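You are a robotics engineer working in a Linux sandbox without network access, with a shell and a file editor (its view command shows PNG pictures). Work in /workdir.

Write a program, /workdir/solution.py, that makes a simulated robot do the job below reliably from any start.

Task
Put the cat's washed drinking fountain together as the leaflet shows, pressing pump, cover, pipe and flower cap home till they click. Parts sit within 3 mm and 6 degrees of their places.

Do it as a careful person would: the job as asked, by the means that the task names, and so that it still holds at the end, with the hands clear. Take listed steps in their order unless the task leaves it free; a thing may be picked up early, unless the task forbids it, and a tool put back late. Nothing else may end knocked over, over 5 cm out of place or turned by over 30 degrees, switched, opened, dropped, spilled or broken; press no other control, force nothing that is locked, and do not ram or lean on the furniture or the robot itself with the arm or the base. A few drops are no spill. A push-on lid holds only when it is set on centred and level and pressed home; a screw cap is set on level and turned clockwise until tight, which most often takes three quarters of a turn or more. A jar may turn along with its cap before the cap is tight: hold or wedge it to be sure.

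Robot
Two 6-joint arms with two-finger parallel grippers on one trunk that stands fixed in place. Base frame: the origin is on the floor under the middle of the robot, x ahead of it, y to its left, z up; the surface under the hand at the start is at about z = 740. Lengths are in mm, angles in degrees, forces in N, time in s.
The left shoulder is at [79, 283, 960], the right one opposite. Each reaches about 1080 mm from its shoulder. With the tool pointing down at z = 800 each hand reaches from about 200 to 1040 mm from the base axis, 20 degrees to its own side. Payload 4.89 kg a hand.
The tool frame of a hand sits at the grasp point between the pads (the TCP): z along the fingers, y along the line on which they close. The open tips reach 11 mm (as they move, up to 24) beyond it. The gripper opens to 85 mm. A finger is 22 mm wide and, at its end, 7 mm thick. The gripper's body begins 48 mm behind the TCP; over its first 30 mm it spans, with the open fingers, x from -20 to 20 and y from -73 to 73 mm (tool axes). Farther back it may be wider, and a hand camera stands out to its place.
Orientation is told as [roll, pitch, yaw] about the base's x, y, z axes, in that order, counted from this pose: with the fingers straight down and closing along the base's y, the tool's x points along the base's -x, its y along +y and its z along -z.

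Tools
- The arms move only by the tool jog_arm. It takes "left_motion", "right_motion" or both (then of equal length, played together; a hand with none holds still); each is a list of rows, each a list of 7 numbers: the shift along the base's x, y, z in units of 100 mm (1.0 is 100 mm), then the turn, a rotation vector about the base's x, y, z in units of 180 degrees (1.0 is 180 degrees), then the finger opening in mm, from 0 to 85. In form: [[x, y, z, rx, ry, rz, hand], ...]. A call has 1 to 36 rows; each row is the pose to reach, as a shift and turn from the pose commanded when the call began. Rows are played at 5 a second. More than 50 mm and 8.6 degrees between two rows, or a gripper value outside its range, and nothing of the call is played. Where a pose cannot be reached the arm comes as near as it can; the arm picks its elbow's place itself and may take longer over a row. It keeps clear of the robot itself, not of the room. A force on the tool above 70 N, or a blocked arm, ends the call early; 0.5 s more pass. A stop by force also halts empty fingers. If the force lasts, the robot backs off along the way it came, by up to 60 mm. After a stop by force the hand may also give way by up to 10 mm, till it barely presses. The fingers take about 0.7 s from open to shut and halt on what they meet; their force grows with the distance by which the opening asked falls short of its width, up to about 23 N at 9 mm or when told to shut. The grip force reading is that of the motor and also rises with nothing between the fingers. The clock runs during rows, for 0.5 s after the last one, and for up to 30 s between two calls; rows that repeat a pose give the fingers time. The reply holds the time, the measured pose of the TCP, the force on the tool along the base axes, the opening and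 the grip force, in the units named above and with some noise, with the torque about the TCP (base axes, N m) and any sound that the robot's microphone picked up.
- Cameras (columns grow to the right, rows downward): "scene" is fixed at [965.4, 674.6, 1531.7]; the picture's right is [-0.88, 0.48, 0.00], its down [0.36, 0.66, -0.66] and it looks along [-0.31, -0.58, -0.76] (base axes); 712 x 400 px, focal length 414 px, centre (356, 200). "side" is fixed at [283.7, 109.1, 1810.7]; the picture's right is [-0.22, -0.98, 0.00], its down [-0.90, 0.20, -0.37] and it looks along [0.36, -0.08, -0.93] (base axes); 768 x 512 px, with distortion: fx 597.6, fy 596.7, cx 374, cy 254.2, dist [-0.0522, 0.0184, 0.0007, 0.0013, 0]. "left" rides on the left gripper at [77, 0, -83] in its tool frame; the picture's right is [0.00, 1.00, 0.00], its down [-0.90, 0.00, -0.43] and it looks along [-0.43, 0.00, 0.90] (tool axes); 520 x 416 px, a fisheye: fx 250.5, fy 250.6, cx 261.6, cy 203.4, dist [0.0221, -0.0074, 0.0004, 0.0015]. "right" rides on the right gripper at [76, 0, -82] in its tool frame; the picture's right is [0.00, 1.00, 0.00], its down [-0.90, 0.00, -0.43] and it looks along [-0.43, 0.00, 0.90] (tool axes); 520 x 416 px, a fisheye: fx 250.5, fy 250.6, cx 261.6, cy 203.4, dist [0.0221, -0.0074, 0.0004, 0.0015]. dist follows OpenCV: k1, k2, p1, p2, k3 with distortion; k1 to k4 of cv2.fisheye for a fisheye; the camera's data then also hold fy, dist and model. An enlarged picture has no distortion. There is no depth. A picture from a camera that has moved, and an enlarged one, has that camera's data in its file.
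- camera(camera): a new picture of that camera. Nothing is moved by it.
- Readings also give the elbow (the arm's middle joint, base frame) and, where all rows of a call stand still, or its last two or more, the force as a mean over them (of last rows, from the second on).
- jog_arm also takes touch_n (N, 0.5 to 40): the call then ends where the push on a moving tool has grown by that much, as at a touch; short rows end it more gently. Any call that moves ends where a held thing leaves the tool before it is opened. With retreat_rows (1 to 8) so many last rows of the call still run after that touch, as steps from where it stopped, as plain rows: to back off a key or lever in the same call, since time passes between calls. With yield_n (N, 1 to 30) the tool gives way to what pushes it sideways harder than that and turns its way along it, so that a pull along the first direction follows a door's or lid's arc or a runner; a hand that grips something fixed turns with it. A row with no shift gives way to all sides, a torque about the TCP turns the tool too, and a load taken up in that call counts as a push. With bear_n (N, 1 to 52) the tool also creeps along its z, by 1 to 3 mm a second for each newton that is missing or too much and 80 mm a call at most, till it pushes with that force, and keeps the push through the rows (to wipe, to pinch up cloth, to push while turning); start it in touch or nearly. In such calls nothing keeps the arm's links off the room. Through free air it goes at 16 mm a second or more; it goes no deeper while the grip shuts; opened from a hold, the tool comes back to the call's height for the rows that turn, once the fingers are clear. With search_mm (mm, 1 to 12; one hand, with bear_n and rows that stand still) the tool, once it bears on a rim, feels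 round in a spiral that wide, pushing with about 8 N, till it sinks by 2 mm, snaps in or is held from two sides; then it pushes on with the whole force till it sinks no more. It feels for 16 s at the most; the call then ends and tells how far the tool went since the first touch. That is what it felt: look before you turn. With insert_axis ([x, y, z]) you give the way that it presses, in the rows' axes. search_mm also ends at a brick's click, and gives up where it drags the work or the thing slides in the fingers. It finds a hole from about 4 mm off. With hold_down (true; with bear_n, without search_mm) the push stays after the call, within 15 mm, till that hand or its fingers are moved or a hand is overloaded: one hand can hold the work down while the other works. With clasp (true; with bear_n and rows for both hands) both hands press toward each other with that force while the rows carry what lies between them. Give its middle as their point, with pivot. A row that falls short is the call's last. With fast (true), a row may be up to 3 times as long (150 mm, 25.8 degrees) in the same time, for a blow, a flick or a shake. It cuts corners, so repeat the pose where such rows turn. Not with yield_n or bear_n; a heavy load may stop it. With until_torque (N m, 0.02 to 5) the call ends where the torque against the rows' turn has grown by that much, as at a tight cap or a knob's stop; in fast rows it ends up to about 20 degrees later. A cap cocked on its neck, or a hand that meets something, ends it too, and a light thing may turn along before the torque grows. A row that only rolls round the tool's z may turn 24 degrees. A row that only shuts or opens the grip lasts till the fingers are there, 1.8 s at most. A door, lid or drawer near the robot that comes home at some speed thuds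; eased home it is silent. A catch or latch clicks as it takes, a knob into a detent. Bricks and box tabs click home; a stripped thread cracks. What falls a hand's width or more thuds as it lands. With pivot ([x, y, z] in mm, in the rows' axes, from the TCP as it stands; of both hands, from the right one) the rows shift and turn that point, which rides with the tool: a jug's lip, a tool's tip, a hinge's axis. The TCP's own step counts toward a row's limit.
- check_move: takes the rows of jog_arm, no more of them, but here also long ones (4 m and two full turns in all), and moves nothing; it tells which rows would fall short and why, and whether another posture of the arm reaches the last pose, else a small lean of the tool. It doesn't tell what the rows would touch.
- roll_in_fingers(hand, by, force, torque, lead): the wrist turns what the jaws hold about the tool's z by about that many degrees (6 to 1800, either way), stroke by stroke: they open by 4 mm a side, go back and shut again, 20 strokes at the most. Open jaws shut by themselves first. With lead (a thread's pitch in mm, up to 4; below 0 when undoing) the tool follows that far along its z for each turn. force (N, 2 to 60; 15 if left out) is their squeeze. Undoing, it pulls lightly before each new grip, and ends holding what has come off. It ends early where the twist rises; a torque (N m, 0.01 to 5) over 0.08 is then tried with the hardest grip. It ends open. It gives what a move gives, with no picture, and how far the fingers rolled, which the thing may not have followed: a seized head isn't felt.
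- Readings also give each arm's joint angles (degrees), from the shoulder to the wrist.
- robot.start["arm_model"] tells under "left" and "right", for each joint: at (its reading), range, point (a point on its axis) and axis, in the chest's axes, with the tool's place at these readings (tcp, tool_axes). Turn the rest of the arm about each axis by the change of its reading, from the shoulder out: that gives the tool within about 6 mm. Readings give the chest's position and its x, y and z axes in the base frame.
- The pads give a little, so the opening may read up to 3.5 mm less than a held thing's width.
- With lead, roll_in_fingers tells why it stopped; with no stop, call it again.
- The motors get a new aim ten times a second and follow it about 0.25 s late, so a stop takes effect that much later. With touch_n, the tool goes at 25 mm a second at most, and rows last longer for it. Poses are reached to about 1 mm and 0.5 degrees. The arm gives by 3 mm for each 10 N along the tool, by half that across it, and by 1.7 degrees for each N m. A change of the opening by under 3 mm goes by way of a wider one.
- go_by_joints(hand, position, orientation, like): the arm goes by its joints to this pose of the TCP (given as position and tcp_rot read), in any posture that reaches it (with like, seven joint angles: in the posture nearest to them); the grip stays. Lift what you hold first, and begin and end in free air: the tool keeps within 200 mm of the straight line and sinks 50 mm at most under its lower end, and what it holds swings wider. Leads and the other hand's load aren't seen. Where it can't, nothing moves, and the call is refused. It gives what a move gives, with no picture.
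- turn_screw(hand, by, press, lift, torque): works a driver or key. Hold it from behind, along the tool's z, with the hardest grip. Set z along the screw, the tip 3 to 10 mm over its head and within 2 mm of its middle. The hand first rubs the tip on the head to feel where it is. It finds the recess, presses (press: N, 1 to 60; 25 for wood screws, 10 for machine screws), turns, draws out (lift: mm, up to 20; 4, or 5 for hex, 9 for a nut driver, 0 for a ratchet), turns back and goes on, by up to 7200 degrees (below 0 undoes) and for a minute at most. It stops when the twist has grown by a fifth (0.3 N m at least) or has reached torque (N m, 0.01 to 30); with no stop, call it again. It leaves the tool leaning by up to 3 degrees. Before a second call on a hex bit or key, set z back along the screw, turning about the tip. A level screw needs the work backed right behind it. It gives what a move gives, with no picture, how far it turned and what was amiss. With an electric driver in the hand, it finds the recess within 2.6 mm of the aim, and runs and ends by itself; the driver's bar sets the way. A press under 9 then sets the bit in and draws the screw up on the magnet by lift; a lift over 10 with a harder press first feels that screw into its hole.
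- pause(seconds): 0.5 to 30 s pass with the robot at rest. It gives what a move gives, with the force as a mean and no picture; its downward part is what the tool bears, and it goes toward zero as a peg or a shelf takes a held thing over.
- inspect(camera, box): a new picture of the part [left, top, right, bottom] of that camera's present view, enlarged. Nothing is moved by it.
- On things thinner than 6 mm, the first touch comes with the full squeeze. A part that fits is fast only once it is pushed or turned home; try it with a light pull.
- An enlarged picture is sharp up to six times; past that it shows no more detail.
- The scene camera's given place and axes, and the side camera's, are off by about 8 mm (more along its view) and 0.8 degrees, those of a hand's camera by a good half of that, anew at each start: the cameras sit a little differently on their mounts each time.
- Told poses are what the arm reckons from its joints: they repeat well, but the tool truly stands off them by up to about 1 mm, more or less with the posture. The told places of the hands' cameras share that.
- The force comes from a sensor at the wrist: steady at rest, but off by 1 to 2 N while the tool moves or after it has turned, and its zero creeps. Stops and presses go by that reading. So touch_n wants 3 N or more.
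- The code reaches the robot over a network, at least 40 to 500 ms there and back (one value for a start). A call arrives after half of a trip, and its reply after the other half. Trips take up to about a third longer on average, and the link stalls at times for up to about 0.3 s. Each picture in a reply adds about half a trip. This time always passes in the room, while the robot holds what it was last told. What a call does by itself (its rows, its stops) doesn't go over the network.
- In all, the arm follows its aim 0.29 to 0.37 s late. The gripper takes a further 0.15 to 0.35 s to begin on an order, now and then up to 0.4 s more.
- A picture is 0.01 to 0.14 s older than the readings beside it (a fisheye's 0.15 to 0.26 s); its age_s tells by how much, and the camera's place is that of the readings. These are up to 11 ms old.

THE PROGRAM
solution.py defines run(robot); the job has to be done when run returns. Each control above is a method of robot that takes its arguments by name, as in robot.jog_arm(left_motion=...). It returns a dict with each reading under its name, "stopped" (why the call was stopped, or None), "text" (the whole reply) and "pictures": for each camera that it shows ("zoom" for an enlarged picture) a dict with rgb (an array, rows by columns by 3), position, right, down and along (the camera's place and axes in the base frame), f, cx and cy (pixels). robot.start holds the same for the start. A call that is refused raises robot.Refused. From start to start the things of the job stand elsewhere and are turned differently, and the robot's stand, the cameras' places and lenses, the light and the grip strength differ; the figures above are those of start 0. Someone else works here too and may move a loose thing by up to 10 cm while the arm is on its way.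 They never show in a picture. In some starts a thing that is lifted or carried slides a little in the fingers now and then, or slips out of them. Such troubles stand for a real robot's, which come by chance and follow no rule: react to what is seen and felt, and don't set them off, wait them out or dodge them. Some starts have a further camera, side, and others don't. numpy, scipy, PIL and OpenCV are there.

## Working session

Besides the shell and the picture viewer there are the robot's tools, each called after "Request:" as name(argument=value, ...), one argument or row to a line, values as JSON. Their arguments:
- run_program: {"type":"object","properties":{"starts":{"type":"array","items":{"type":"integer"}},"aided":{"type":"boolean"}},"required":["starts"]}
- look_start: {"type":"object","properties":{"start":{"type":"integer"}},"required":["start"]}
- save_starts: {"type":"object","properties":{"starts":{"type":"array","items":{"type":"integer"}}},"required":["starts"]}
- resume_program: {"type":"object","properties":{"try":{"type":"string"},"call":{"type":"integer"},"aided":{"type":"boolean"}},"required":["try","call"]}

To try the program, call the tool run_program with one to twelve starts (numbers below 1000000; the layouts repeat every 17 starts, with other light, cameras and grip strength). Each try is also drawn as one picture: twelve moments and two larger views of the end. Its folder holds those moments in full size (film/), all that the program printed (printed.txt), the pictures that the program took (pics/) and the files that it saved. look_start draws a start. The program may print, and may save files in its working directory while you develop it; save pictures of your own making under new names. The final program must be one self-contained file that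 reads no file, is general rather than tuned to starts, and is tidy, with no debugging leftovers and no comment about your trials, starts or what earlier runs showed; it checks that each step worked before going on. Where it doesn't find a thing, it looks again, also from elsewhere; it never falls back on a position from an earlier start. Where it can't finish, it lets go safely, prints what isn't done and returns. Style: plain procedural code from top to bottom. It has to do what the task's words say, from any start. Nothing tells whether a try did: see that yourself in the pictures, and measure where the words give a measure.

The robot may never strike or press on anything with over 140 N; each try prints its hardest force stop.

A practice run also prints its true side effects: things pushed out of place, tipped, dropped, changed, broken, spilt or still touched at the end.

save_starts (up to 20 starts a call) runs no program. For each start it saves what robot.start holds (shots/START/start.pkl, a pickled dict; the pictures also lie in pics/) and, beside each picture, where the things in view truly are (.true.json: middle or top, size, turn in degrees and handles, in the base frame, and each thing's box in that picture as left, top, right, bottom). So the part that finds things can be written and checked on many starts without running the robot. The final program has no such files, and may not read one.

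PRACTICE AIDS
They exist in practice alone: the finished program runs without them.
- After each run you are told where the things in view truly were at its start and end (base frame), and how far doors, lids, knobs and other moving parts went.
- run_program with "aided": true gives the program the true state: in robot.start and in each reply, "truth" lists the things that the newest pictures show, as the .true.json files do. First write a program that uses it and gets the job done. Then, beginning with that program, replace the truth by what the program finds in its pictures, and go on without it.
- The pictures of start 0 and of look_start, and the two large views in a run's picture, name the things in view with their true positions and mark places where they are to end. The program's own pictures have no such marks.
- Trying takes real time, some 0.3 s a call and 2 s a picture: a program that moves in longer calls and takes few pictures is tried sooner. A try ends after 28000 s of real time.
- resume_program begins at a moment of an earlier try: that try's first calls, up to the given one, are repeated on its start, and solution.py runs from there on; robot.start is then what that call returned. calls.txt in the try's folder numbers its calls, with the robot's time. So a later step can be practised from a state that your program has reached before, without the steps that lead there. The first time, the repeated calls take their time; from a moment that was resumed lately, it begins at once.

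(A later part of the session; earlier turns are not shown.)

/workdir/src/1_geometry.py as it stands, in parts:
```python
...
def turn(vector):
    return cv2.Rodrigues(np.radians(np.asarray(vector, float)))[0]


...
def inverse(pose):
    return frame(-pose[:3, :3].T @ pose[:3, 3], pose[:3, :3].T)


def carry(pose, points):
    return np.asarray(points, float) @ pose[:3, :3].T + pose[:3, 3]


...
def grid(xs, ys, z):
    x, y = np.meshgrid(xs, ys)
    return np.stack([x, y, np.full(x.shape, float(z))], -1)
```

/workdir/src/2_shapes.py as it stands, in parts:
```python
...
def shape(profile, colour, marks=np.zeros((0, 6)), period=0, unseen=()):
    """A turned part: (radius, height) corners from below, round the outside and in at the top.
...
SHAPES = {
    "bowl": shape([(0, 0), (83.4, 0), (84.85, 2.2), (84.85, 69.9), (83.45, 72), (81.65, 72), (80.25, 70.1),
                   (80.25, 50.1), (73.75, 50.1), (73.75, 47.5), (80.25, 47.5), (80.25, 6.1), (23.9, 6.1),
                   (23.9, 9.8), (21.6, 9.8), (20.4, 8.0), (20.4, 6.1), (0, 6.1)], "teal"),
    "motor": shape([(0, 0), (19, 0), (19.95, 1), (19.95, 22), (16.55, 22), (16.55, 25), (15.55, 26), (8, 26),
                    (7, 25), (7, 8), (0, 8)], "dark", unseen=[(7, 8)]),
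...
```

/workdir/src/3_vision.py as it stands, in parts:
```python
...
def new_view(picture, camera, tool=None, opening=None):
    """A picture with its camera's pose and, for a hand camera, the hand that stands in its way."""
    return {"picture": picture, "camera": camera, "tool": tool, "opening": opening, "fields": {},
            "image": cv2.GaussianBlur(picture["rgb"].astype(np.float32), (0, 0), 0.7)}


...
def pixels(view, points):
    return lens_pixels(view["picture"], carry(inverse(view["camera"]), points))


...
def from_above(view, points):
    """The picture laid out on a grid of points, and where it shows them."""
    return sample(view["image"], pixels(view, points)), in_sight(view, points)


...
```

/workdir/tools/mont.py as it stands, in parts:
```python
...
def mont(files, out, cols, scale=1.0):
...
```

```bash
cd /workdir; cat src/4_motion.py src/collect2.py tools/core.py tools/mont.py
```

```text
# ---------------------------------------------------------------- the arms

def new_arm(start, hand):
    """An arm's dimensions from its model, and the place of its camera."""
    model = start["arm_model"][hand]
    point, across = np.array(model["point"]), np.array(model["axis"][1])
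    base = np.array(start["chest position"]) + point[0] @ np.array(start["chest axes"])
    return {"base": base,
            "offset": (point[5] - point[0]) @ across,
            "upper": np.linalg.norm(np.cross(point[3] - point[1], across)),
            "fore": np.linalg.norm(np.cross(point[4] - point[3], across)),
            "wrist": abs((point[6] - point[5]) @ model["axis"][5]),
            "hand": (model["tcp"] - point[5]) @ model["tool_axes"][2],
            "rest": frame([base[0] + 370, 1.15 * base[1], TABLE_Z + 390], tool_axes(0)),
            "lens": start["pictures"][hand],
            "mount": inverse(read_tool(start, hand)) @ told_camera(start["pictures"][hand]),
            "correction": np.eye(4), "bowl shift": None, "opening": 85.0}


def read_tool(reply, hand):
    axes = Rotation.from_euler("xyz", reply[hand + "_tcp_rot"], degrees=True).as_matrix()
    return frame(reply[hand + "_position"], axes @ DOWN_AXES)


def tool_of(job, hand):
    return read_tool(job["reply"], hand)


def posture(arm, tool):
    """The arm's heading, its wrist's roll, its stretch (1 is straight) and its wrist's three corners."""
    centre = tool[:3, 3] - arm["hand"] * tool[:3, 2]
    out = centre - arm["base"]
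    azimuth = heading(out) - np.degrees(np.arcsin(np.clip(arm["offset"] / np.hypot(out[0], out[1]), -1, 1)))
    across = toward(azimuth + 90)
    link = unit(np.cross(tool[:3, 2], across))
    roll = np.degrees(np.arctan2(link @ tool[:3, 1], -link @ tool[:3, 0]))
    bend = centre - arm["wrist"] * link
    first = bend - arm["offset"] * across
    stretch = np.linalg.norm(first - arm["base"]) / (arm["upper"] + arm["fore"])
    return azimuth, roll, stretch, np.array([centre, bend, first])


def reaches(arm, tool):
    azimuth, roll, stretch, _ = posture(arm, tool)
    return abs(roll) < 160 and 0.24 < stretch < 0.985 and abs(tool[:3, 2] @ toward(azimuth + 90)) < 0.9


def path_between(arm, start, end, pace):
    """Poses on a straight line, gentle at both ends, turning the way that the wrist's range allows."""
    yaws, leans = [], []
    for pose in (start, end):
        (yaw, lean), (azimuth, roll, _, _) = yaw_and_lean(pose), posture(arm, pose)
        yaws.append(azimuth - roll + wrap(yaw - azimuth + roll))
        leans.append(lean)
    degrees = abs(yaws[1] - yaws[0]) + np.linalg.norm(leans[1] - leans[0])
    rows = int(max(np.linalg.norm(end[:3, 3] - start[:3, 3]) / pace, degrees / 8.4)) + 1
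    shares = np.r_[np.arange(rows) + 0.5, rows] / rows
    return [frame(start[:3, 3] + (end[:3, 3] - start[:3, 3]) * s,
                  tool_axes(yaws[0] + (yaws[1] - yaws[0]) * s, leans[0] + (leans[1] - leans[0]) * s)) for s in shares]


def jog(job, hand, poses, **limits):
    """Plays poses as the rows of one call, counted from where the hand is now."""
    start, opening = tool_of(job, hand), job["arms"][hand]["opening"]
    rows = [[float(v) for v in (*(pose[:3, 3] - start[:3, 3]) / 100,
                                *turn_vector(pose[:3, :3] @ start[:3, :3].T) / 180, opening)] for pose in poses]
    job["reply"] = job["robot"].jog_arm(**{hand + "_motion": rows}, **limits)
    return job["reply"]


def move(job, hand, *stops, pace=47):
    """Takes the hand through free air from stop to stop."""
    ahead = list(stops)
    while ahead:
        here = tool_of(job, hand)
        legs = [path_between(job["arms"][hand], a, b, pace) for a, b in zip([here] + ahead, ahead)]
        poses = [pose for leg in legs for pose in leg] + [ahead[-1]]
        count = min(len(poses), 36)
        turns = [np.linalg.norm(turn_vector(pose[:3, :3] @ here[:3, :3].T)) for pose in poses[:count]]
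        count = next((i for i, degrees in enumerate(turns) if degrees > 170), count)
        if jog(job, hand, poses[:count])["stopped"]:
            raise RuntimeError(f"the {hand} arm was stopped: {job['reply']['stopped']}")
        if np.linalg.norm(tool_of(job, hand)[:3, 3] - poses[count - 1][:3, 3]) > 12:
            raise RuntimeError(f"the {hand} arm fell short of its pose")
        ahead = ahead[int((np.cumsum([len(leg) for leg in legs]) <= count).sum()):]


def set_fingers(job, hand, opening, rows=3):
    job["arms"][hand]["opening"] = float(np.clip(opening, 0, 85))
    return jog(job, hand, [tool_of(job, hand)] * rows)[hand + "_gripper_width"]


def hand_view(job, hand, picture):
    arm, told = job["arms"][hand], told_camera(picture)
    return new_view(picture, told @ arm["correction"], told @ inverse(arm["mount"]),
                    job["reply"][hand + "_gripper_width"])


def look_wide(job, hand):
    return hand_view(job, hand, job["robot"].camera(camera=hand)["pictures"][hand])


def look_at(job, hand, point, radius):
    """An enlarged picture of a ball round a point, from where the hand is."""
    arm = job["arms"][hand]
    local = carry(inverse(tool_of(job, hand) @ arm["mount"] @ arm["correction"]), point)
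    size = np.array(arm["lens"]["rgb"].shape[1::-1])
    centre = np.clip(lens_pixels(arm["lens"], local), 45, size - 45)
    half = max(arm["lens"]["f"] * np.arcsin(min(radius / np.linalg.norm(local), 0.75)), 38)
    box = np.r_[np.maximum(centre - half, 0), np.minimum(centre + half, size)]
    reply = job["robot"].inspect(camera=hand, box=[int(v) for v in box])
    return hand_view(job, hand, reply["pictures"]["zoom"])


def vantage(arm, point, distance, yaw=0.0, pitch=0.0, roll=0.0):
    """A tool pose whose camera looks at a point, leaning as far as the arm's reach demands."""
    azimuth = posture(arm, frame(point, DOWN_AXES))[0]
    aim = carry(arm["mount"], [0, -0.15 * distance, distance])
    for extra in sorted(range(-50, 30, 5), key=abs):
        axes = turn((pitch + extra) * toward(azimuth + 90)) @ tool_axes(azimuth + yaw, roll * toward(azimuth))
        pose = frame(point - axes @ aim, axes)
        if reaches(arm, pose) and posture(arm, pose)[2] < 0.97:
            return pose
    raise RuntimeError("a place to look from is out of reach")

import pickle,time
def run(robot):
    start=robot.start
    job={'robot':robot,'reply':start,'arms':{h:new_arm(start,h) for h in HANDS}}
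    out={'cal':{},'survey':[],'arms':job['arms']}
    def slim(v): return {k:v[k] for k in ('picture','camera','tool','opening')}
    V=[hand_view(job,c,p) if c in HANDS else new_view(p,told_camera(p)) for c,p in start['pictures'].items()]
    bowl=frame(bowl_places(V)[0])
    order=sorted(HANDS,key=lambda h:np.linalg.norm(job['arms'][h]['base']-bowl[:3,3]))
    move(job,order[1],job['arms'][order[1]]['rest'])
    wide=[]
    for h in order:
        arm=job['arms'][h]; views=[]
        for yaw,pitch,roll in ((-80,0,0),(0,0,20),(0,-10,-20),(80,0,0)):
            move(job,h,vantage(arm,middle_of('bowl',bowl),280,yaw,pitch,roll))
            v=look_at(job,h,middle_of('bowl',bowl),115)
            s,v['bowl']=best_fit(v,'bowl',[shifted(bowl,[0,0,dz]) for dz in (-8,-4,0,4,8)],35,[10,10,10,1,1,1]); views.append(v); print(h,round(s,2),v['bowl'][:3,3].round(1))
            bowl=frame(np.r_[v['bowl'][:2,3],bowl[2,3]])
        arm['correction'],bowl,q=fit_mount(views,bowl); print(h,arm['correction'][:3,3].round(2),turn_vector(arm['correction'][:3,:3]).round(2),bowl[:3,3].round(2),q,job['reply']['time'])
        out['cal'][h]=[slim(v) for v in views]
        if h==order[0]:
            move(job,h,vantage(arm,bowl[:3,3]-[40,0,0],430))
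            w=look_wide(job,h); out['wide']=slim(w); s,board=fit_board([w],bowl); print('board',s,board[:3,3],heading(board[:,0])); out['board']=board
        for x in (-320,0,320):
            p=carry(board,[x,-20,0])
            if h!=min(HANDS,key=lambda k:np.linalg.norm(job['arms'][k]['base']-p)): continue
            move(job,h,vantage(arm,p,400))
            out['survey'].append(dict(slim(look_at(job,h,p,245)),hand=h,big=True,at=p))
            for dx in (-80,80):
                for dy in (-90,90):
                    q=carry(board,[x+dx,-20+dy,0]); out['survey'].append(dict(slim(look_at(job,h,q,145)),hand=h,big=False,at=q))
        if h=='right':
            move(job,h,frame([400,-250,950],tool_axes(0)))
            for goal in ([250,-231,775],[231,-323,775],[290,-330,775]):
                for yaw,lean in ((0,0),(90,0),(-90,0),(0,15),(0,30),(150,30)):
                    T=tool_of(job,h); az=posture(arm,frame(goal,DOWN_AXES))[0]; G=frame(goal,tool_axes(az+yaw,lean*toward(az+90)))
                    r=robot.check_move(right_motion=[[*map(float,(G[:3,3]-T[:3,3])/100),*map(float,turn_vector(G[:3,:3]@T[:3,:3].T)/180),50]])
                    print(goal,yaw,lean,round(posture(arm,G)[2],2),r['text'][:200],list(r))
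        move(job,h,arm['rest'])
    out['bowl']=bowl; print(job['reply']['time'])
    pickle.dump(out,open('data.pkl','wb'))
import glob,sys,pickle,json,time
sys.path.insert(0,'/workdir/tools'); from mont import mont
for _f in sorted(glob.glob('/workdir/src/[1-9]_*.py')): exec(compile(open(_f).read(),_f,'exec'))
np.set_printoptions(precision=2,suppress=True,linewidth=170)
def overlay(view,items,sc=1,im=None,text=''):
    im=view['picture']['rgb'][:,:,::-1].copy()
    if sc!=1: im=cv2.resize(im,None,fx=sc,fy=sc,interpolation=cv2.INTER_CUBIC)
    for kind,pose in items:
        for u in shown_edges(view,kind,pose,every=2)[1]: cv2.circle(im,(int((u[0]*sc-.5)*16),int((u[1]*sc-.5)*16)),12,(0,0,255),-1,cv2.LINE_AA,4)
    cv2.putText(im,text,(4,18),0,0.55,(0,0,0),3); cv2.putText(im,text,(4,18),0,0.55,(0,255,255),1)
    return im
import sys, cv2, numpy as np
def mont(files, out, cols, scale=1.0):
    ims=[cv2.imread(f) if isinstance(f,str) else f for f in files]
    ims=[i for i in ims if i is not None]
    h=max(i.shape[0] for i in ims); w=max(i.shape[1] for i in ims)
    rows=(len(ims)+cols-1)//cols
    M=np.zeros((rows*h,cols*w,3),np.uint8)
    for k,i in enumerate(ims):
        r,c=divmod(k,cols); M[r*h:r*h+i.shape[0],c*w:c*w+i.shape[1]]=i
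    if scale!=1: M=cv2.resize(M,None,fx=scale,fy=scale,interpolation=cv2.INTER_AREA if scale<1 else cv2.INTER_CUBIC)
    cv2.imwrite(out,M)
if __name__=='__main__':
    mont(sys.argv[4:],sys.argv[1],int(sys.argv[2]),float(sys.argv[3]))
```

View /workdir/start0/pics/000_side.png

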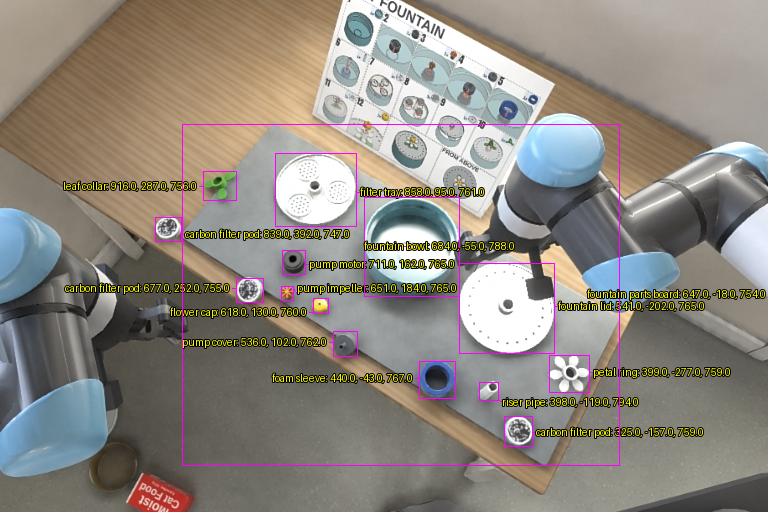

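```bash
cd /workdir; cat > tools/t8.py <<'E'
from core import *
import glob
for s in range(17):
    f=glob.glob(f'/workdir/shots/{s}/**/*.true.json',recursive=True)
    T={}
    for g in f:
        d=json.load(open(g))
        L=d if isinstance(d,list) else d.get('things',d)
        for t in L: T[(t['name'],tuple(t['centre']))]=t
    if s==0: print(f[0]); print(list(T.values())[:3])
    b=[t for t in T.values() if 'board' in t['name']][0]
    bowl=[t for t in T.values() if 'bowl' in t['name']][0]
    print(s,'board',b['centre'][:2],b.get('yaw'),'bowl',bowl['centre'][:2])
    R=turn([0,0,-135 if s!=3 else -90])
    print('   ',' | '.join(f"{t['name'].split()[-1]} {(R.T@(np.array(t['centre'])-b['centre']))[:2].round().astype(int).tolist()}"+(f" T{t.get('tilt')}" if t.get('tilt') else '') for t in T.values() if not any(k in t['name'] for k in ('board','bowl','leaflet'))))
E
cd tools; python t8.py
```

```text
/workdir/shots/0/pics/000_side.true.json
[{'name': 'pump impeller', 'centre': [651.0, 184.0, 765.0], 'size': [22.0, 22.0, 26.0], 'yaw': 81.0, 'tilt': 0, 'foot_top_z': [752.0, 778.0], 'box': [171, 206, 182, 219]}, {'name': 'foam sleeve', 'centre': [440.0, -43.0, 767.0], 'size': [58.0, 58.0, 30.0], 'yaw': -100.0, 'tilt': 0, 'foot_top_z': [752.0, 782.0], 'box': [50, 98, 85, 135]}, {'name': 'filter tray', 'centre': [858.0, 95.0, 761.0], 'size': [157.0, 157.0, 19.0], 'yaw': 159.0, 'tilt': 0, 'foot_top_z': [752.0, 771.0], 'box': [129, 256, 192, 308]}]
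0 board [647.0, -18.0] -135.0 bowl [684.0, -55.0]
    impeller [-146, -140] | sleeve [164, -129] | tray [-229, 69] | pod [-212, -170] T20 | pod [-426, -154] | pod [326, -129] | lid [205, 55] | collar [-406, -25] T18 | ring [359, 8] | motor [-173, -82] | cover [-6, -163] T35 | pipe [247, -105] | cap [-84, -125]
1 board [682.0, -124.0] -135.0 bowl [719.0, -161.0]
    impeller [-101, -124] | sleeve [-21, -151] | tray [-201, 52] | pod [-435, 29] | pod [-400, -78] T31 | pod [264, -150] | lid [192, 62] | collar [-201, -157] | ring [369, -13] | motor [-409, -165] T22 | cover [185, -166] T28 | pipe [247, -105] | cap [-287, -164] T41
2 board [647.0, -89.0] -135.0 bowl [684.0, -125.0]
    impeller [-412, -121] | sleeve [121, -139] | tray [-200, 52] | pod [-308, -118] | pod [-435, 46] | pod [330, -139] | lid [204, 54] | collar [-384, -46] | ring [368, 71] | motor [-184, -134] | cover [43, -136] | pipe [247, -105] | cap [-37, -153]
3 board [470.0, 295.0] -90.0 bowl [522.0, 295.0]
    impeller [-271, -60] | sleeve [383, 85] | tray [-200, 52] | pod [-32, -163] T26 | pod [-324, -125] | pod [301, -140] | lid [205, 55] | collar [-429, -23] T14 | ring [352, -8] | motor [-208, -73] | cover [86, -69] | pipe [248, -105] | cap [-110, -80]
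4 board [682.0, -124.0] -135.0 bowl [719.0, -161.0]
    impeller [68, -163] | sleeve [344, 81] | tray [-201, 52] | pod [-95, -125] | pod [-359, 57] | pod [377, -144] | lid [207, 19] | collar [-419, -91] T18 | ring [351, -8] | motor [-267, -87] | cover [-16, -168] T25 | pipe [247, -105] | cap [165, -102]
5 board [682.0, -124.0] -135.0 bowl [719.0, -161.0]
    impeller [-155, -169] | sleeve [-67, -134] | tray [-187, 29] | pod [-401, -87] T30 | pod [-343, 57] | pod [381, -97] | lid [200, 94] | collar [-443, 21] | ring [363, 69] | motor [33, -117] | cover [95, -177] | pipe [247, -105] | cap [156, -63]
6 board [647.0, -89.0] -135.0 bowl [684.0, -125.0]
    impeller [-35, -162] | sleeve [173, -164] T23 | tray [-200, 52] | pod [-433, 23] | pod [-103, -168] T22 | pod [383, -97] | lid [192, 45] | collar [-212, -86] | ring [354, 42] | motor [18, -82] | cover [87, -117] | pipe [247, -105] | cap [-310, -121]
7 board [612.0, -194.0] -135.0 bowl [648.0, -231.0]
    impeller [-156, -169] T76 | sleeve [37, -148] | tray [-199, 52] | pod [-191, -82] | pod [-64, -103] | pod [346, -49] | lid [205, 55] | collar [-352, 72] | ring [371, 76] | motor [-360, -36] | cover [361, -178] | pipe [248, -105] | cap [18, -73]
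8 board [647.0, -89.0] -135.0 bowl [684.0, -125.0]
    impeller [33, -183] | sleeve [352, 76] | tray [-295, 95] | pod [-368, -87] | pod [-248, -105] | pod [322, -145] | lid [204, 54] | collar [-433, 8] T12 | ring [161, -112] | motor [-163, -87] | cover [83, -105] | pipe [247, -105] | cap [-298, -62]
9 board [682.0, -53.0] -135.0 bowl [719.0, -90.0]
    impeller [-341, 7] | sleeve [165, -105] | tray [-209, -18] | pod [-218, -148] | pod [-424, 69] | pod [339, -163] T25 | lid [205, 55] | collar [-426, -123] | ring [379, 27] | motor [-15, -146] | cover [314, -102] | pipe [247, -105] | cap [6, -72]
10 board [647.0, -89.0] -135.0 bowl [684.0, -125.0]
    impeller [-348, -164] | sleeve [194, -115] | tray [-228, 49] | pod [-307, -83] | pod [-222, -130] | pod [345, -93] | lid [204, 54] | collar [-403, 21] T20 | ring [352, -8] | motor [-148, -146] | cover [95, -72] | pipe [247, -105] | cap [-293, -169]
11 board [682.0, 18.0] -135.0 bowl [719.0, -19.0]
    impeller [-192, -132] | sleeve [365, 68] | tray [-246, 91] | pod [-62, -168] T21 | pod [-312, -151] | pod [40, -77] | lid [205, 55] | collar [-392, 81] | ring [349, -52] | motor [-388, -165] T32 | cover [110, -93] | pipe [247, -105] | cap [89, -174]
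12 board [682.0, -194.0] -135.0 bowl [719.0, -231.0]
    impeller [-51, -181] | sleeve [173, -142] | tray [-200, 53] | pod [-433, -34] | pod [-248, -159] T31 | pod [366, -120] | lid [205, 55] | collar [-361, -76] | ring [344, 44] | motor [-177, -146] | cover [-51, -102] | pipe [247, -105] | cap [3, -129]
13 board [682.0, -124.0] -135.0 bowl [719.0, -161.0]
    impeller [40, -82] | sleeve [190, -98] | tray [-187, 49] | pod [-346, 98] | pod [-124, -86] | pod [319, -132] | lid [205, 55] | collar [-412, -158] T22 | ring [379, 13] | motor [-346, -17] | cover [-45, -173] T20 | pipe [247, -105] | cap [-122, -164] T43
14 board [647.0, -159.0] -135.0 bowl [684.0, -196.0]
    impeller [-275, -151] | sleeve [74, -128] | tray [-199, 52] | pod [-419, -63] | pod [-179, -111] | pod [386, -147] | lid [205, 55] | collar [-352, 57] | ring [380, 5] | motor [-335, -177] T19 | cover [-43, -168] T26 | pipe [247, -105] | cap [-109, -175]
15 board [612.0, -53.0] -135.0 bowl [648.0, -90.0]
    impeller [-48, -147] | sleeve [170, -137] | tray [-202, 71] | pod [-431, -102] | pod [25, -174] T18 | pod [382, -130] | lid [205, 55] | collar [-328, -89] | ring [375, 75] | motor [-182, -66] | cover [54, -103] | pipe [248, -105] | cap [-70, -98]
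16 board [682.0, -124.0] -135.0 bowl [719.0, -161.0]
    impeller [136, -162] | sleeve [59, -91] | tray [-252, 116] | pod [-409, 49] T21 | pod [-202, -13] | pod [346, -126] | lid [205, 55] | collar [-431, -48] T13 | ring [351, -8] | motor [-263, -168] T26 | cover [-98, -95] | pipe [247, -105] | cap [-40, -117]
```

```bash
cd /workdir; cat >> tools/core.py <<'E'
NAMES={'pump motor':'motor','pump impeller':'impeller','pump cover':'cover','foam sleeve':'sleeve','riser pipe':'pipe','filter tray':'tray','carbon filter pod':'pod','fountain lid':'lid','leaf collar':'collar','petal ring':'ring','flower cap':'cap','fountain bowl':'bowl','fountain parts board':'board','cat fountain leaflet':'leaflet'}
def truth_of(s):
    T={}
    for g in glob.glob(f'/workdir/shots/{s%17}/pics/*.true.json'):
        for t in json.load(open(g)): T[(t['name'],tuple(t['centre']))]=dict(t,kind=NAMES.get(t['name'],t['name']))
    return list(T.values())
E
cat > tools/t9.py <<'E'
from core import *
ims=[]
for s in (0,7,11,13):
    D=pickle.load(open(f'/workdir/runs/005_start{s}/data.pkl','rb'))
    V=[new_view(d['picture'],d['camera'],d['tool'],d['opening']) for d in D['survey'] if not d['big']]
    print(s,[v['picture']['rgb'].shape for v in V][:3])
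    T=truth_of(s)
    for k in ('motor','impeller','cover','sleeve','pipe','pod','collar','ring','cap','tray','lid','leaflet'):
        t=[t for t in T if t['kind']==k][0]; c=np.array(t['centre'])
        if k=='leaflet': print(t, carry(inverse(D['board']),c)); continue
        v=min(V,key=lambda v:np.linalg.norm(pixels(v,c)-np.array(v['picture']['rgb'].shape[1::-1])/2))
        h=max(45,SHAPES[k]['radius']+15)
        im,seen=from_above(v,grid(c[0]+np.linspace(-h,h,140),c[1]+np.linspace(h,-h,140),c[2]))
        ims.append(im[...,::-1].astype(np.uint8))
mont(ims,'/workdir/v/a.png',11)
E
cd tools; python t9.py
```

```text
0 [(520, 520, 3), (520, 520, 3), (520, 520, 3)]Traceback (most recent call last):
  File "/workdir/tools/t9.py", line 7, in <module>
    T=truth_of(s)
  File "/workdir/tools/core.py", line 16, in truth_of
    for t in json.load(open(g)): T[(t['name'],tuple(t['centre']))]=dict(t,kind=NAMES.get(t['name'],t['name']))
                                                                                         ~^^^^^^^^
TypeError: string indices must be integers, not 'str'
```

View /workdir/v/a.png

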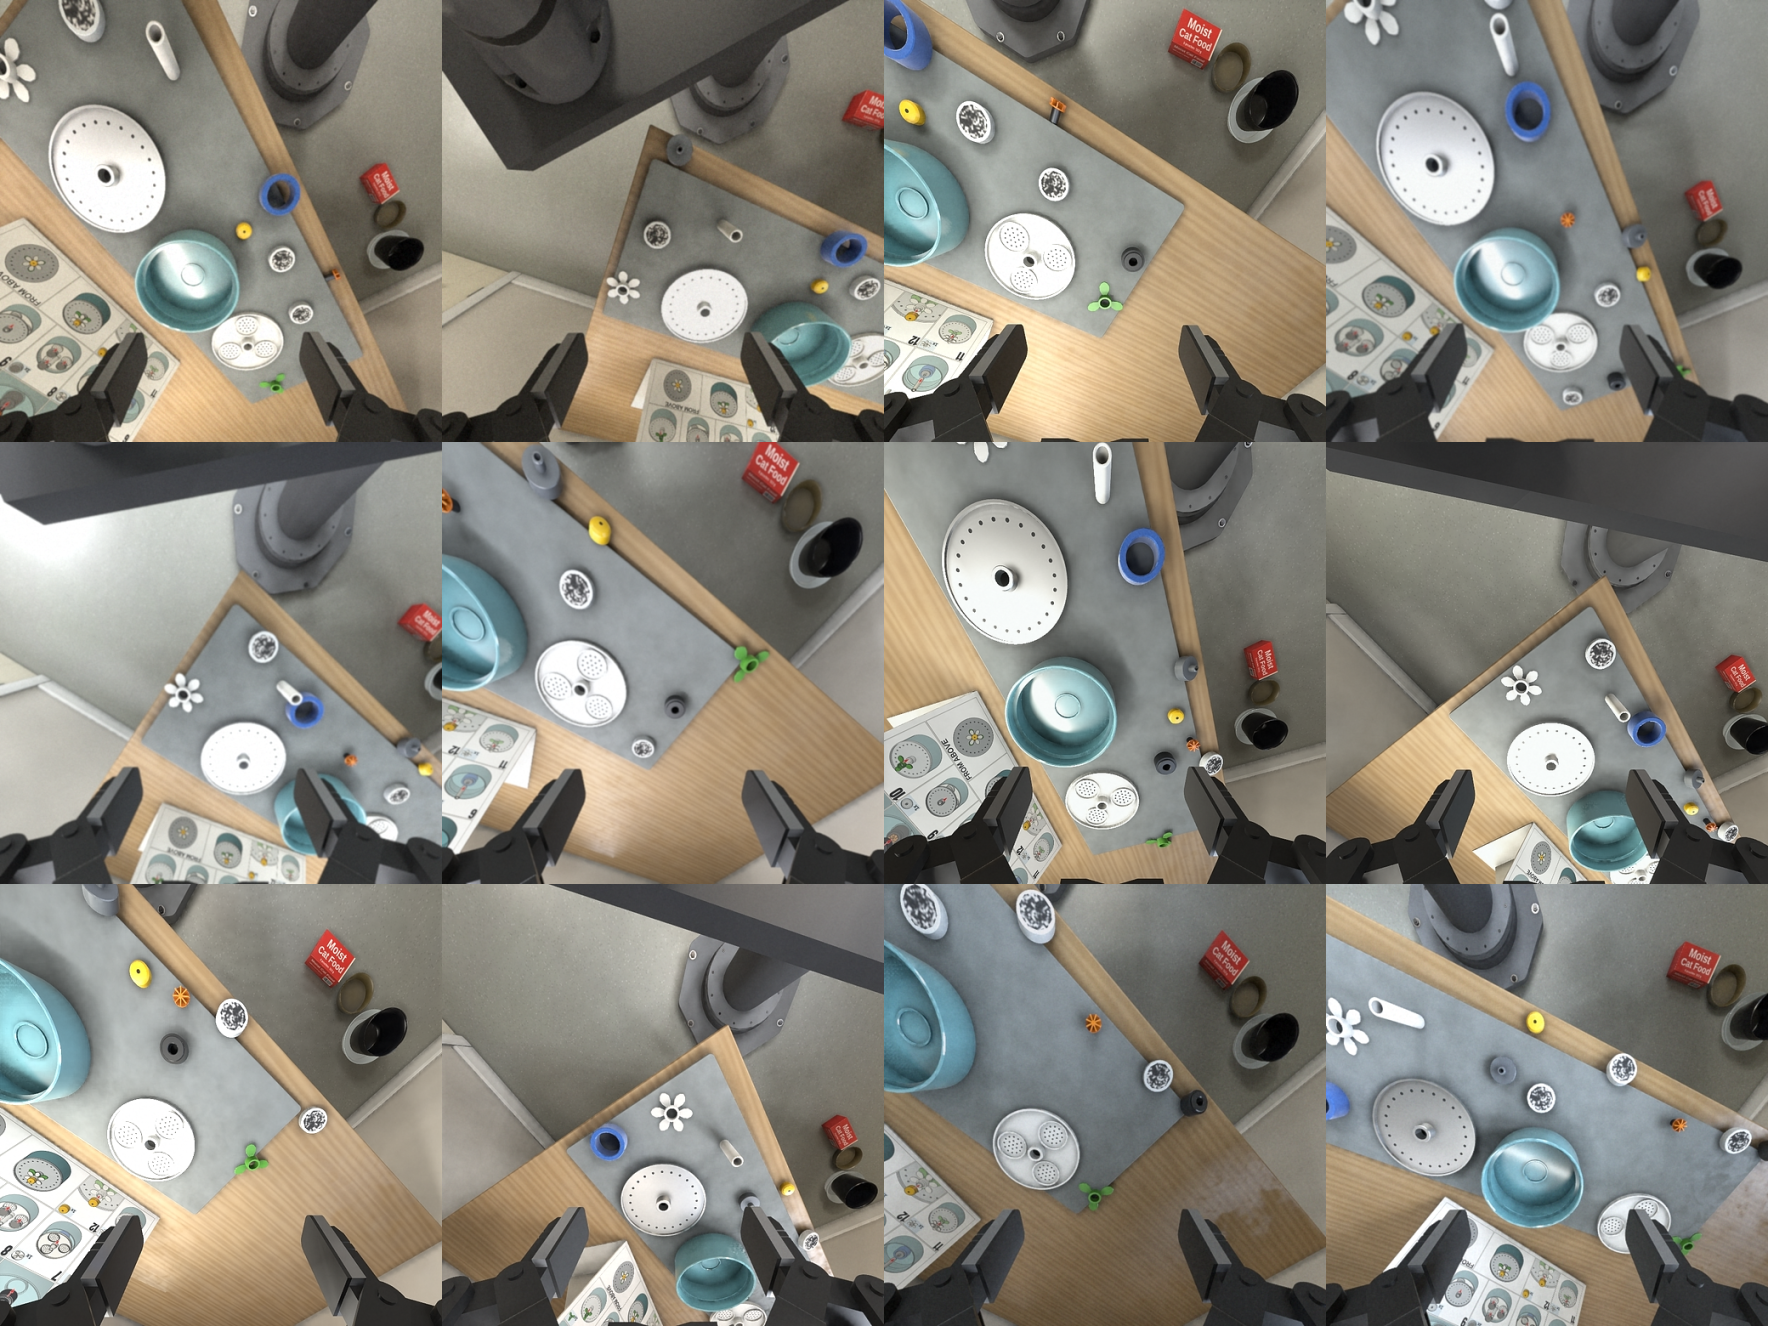

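```bash
cd /workdir; python - <<'E'
import re
s=open('tools/core.py').read()
s=s.replace("for t in json.load(open(g)):","for t in json.load(open(g))['things']:")
open('tools/core.py','w').write(s)
E
cd tools; python t9.py
```

```text
0 [(520, 520, 3), (520, 520, 3), (520, 520, 3)]Traceback (most recent call last):
  File "/workdir/tools/t9.py", line 9, in <module>
    t=[t for t in T if t['kind']==k][0]; c=np.array(t['centre'])
      ~~~~~~~~~~~~~~~~~~~~~~~~~~~~~~^^^
IndexError: list index out of range
```

View /workdir/v/a.png

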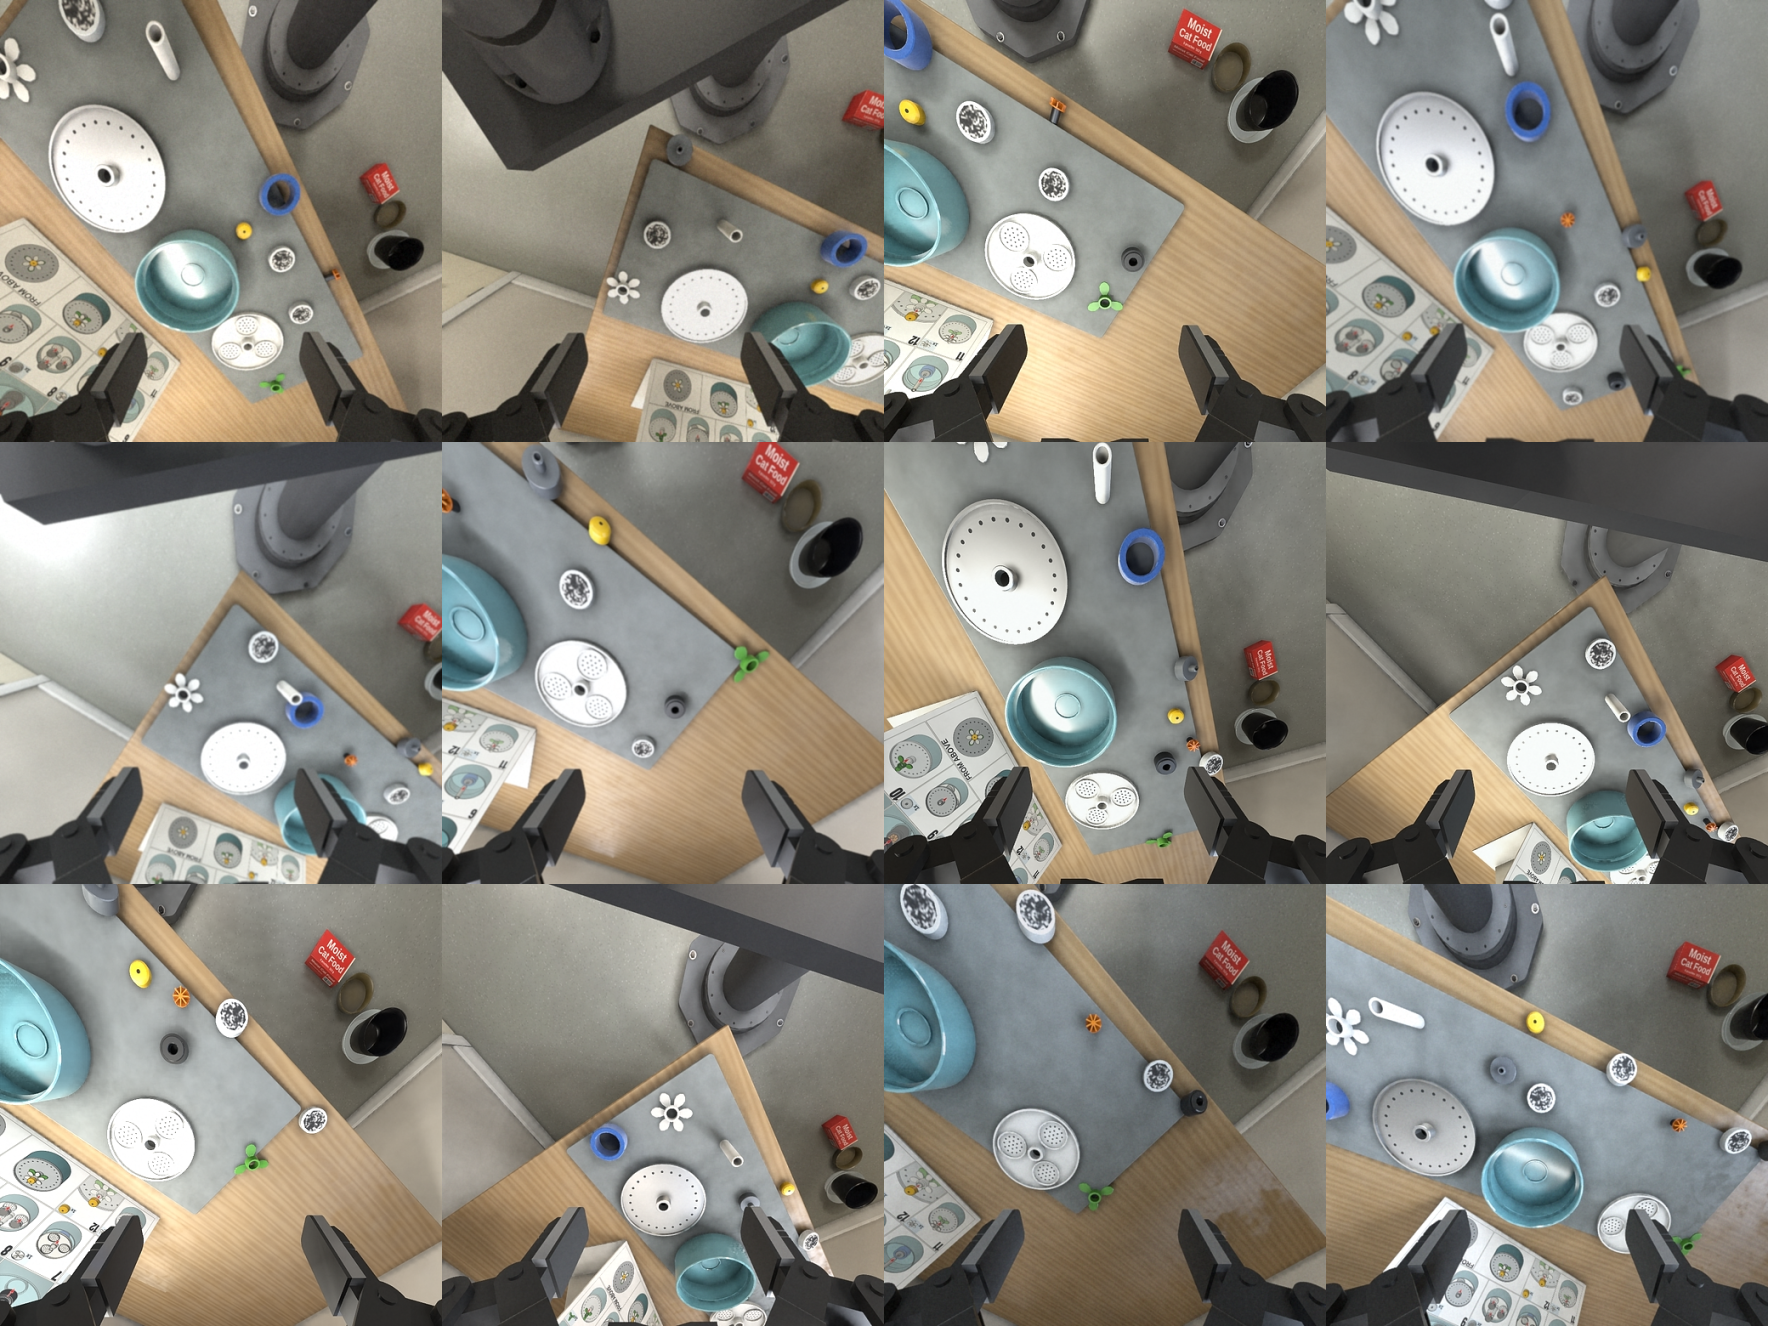

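```bash
cd /workdir/tools; python - <<'E'
from core import *
print(sorted({t['name'] for t in truth_of(0)}))
d=json.load(open('/workdir/shots/0/pics/000_scene.true.json')); print(type(d), list(d)[:5] if isinstance(d,dict) else d[:1])
E
sed -i "s/,'lid','leaflet'):/,'lid'):/" t9.py; python t9.py; grep -rh -i leaflet /workdir/runs/005_start0/*.txt | head -3
```

```text
['carbon filter pod', 'filter tray', 'flower cap', 'foam sleeve', 'fountain bowl', 'fountain lid', 'fountain parts board', 'leaf collar', 'petal ring', 'pump cover', 'pump impeller', 'pump motor', 'riser pipe']
<class 'dict'> ['time_s', 'things']
0 [(520, 520, 3), (520, 520, 3), (520, 520, 3)]
7 [(520, 520, 3), (520, 520, 3), (520, 520, 3)]
11 [(520, 520, 3), (520, 520, 3), (520, 520, 3)]
13 [(520, 520, 3), (520, 520, 3), (520, 520, 3)]
```

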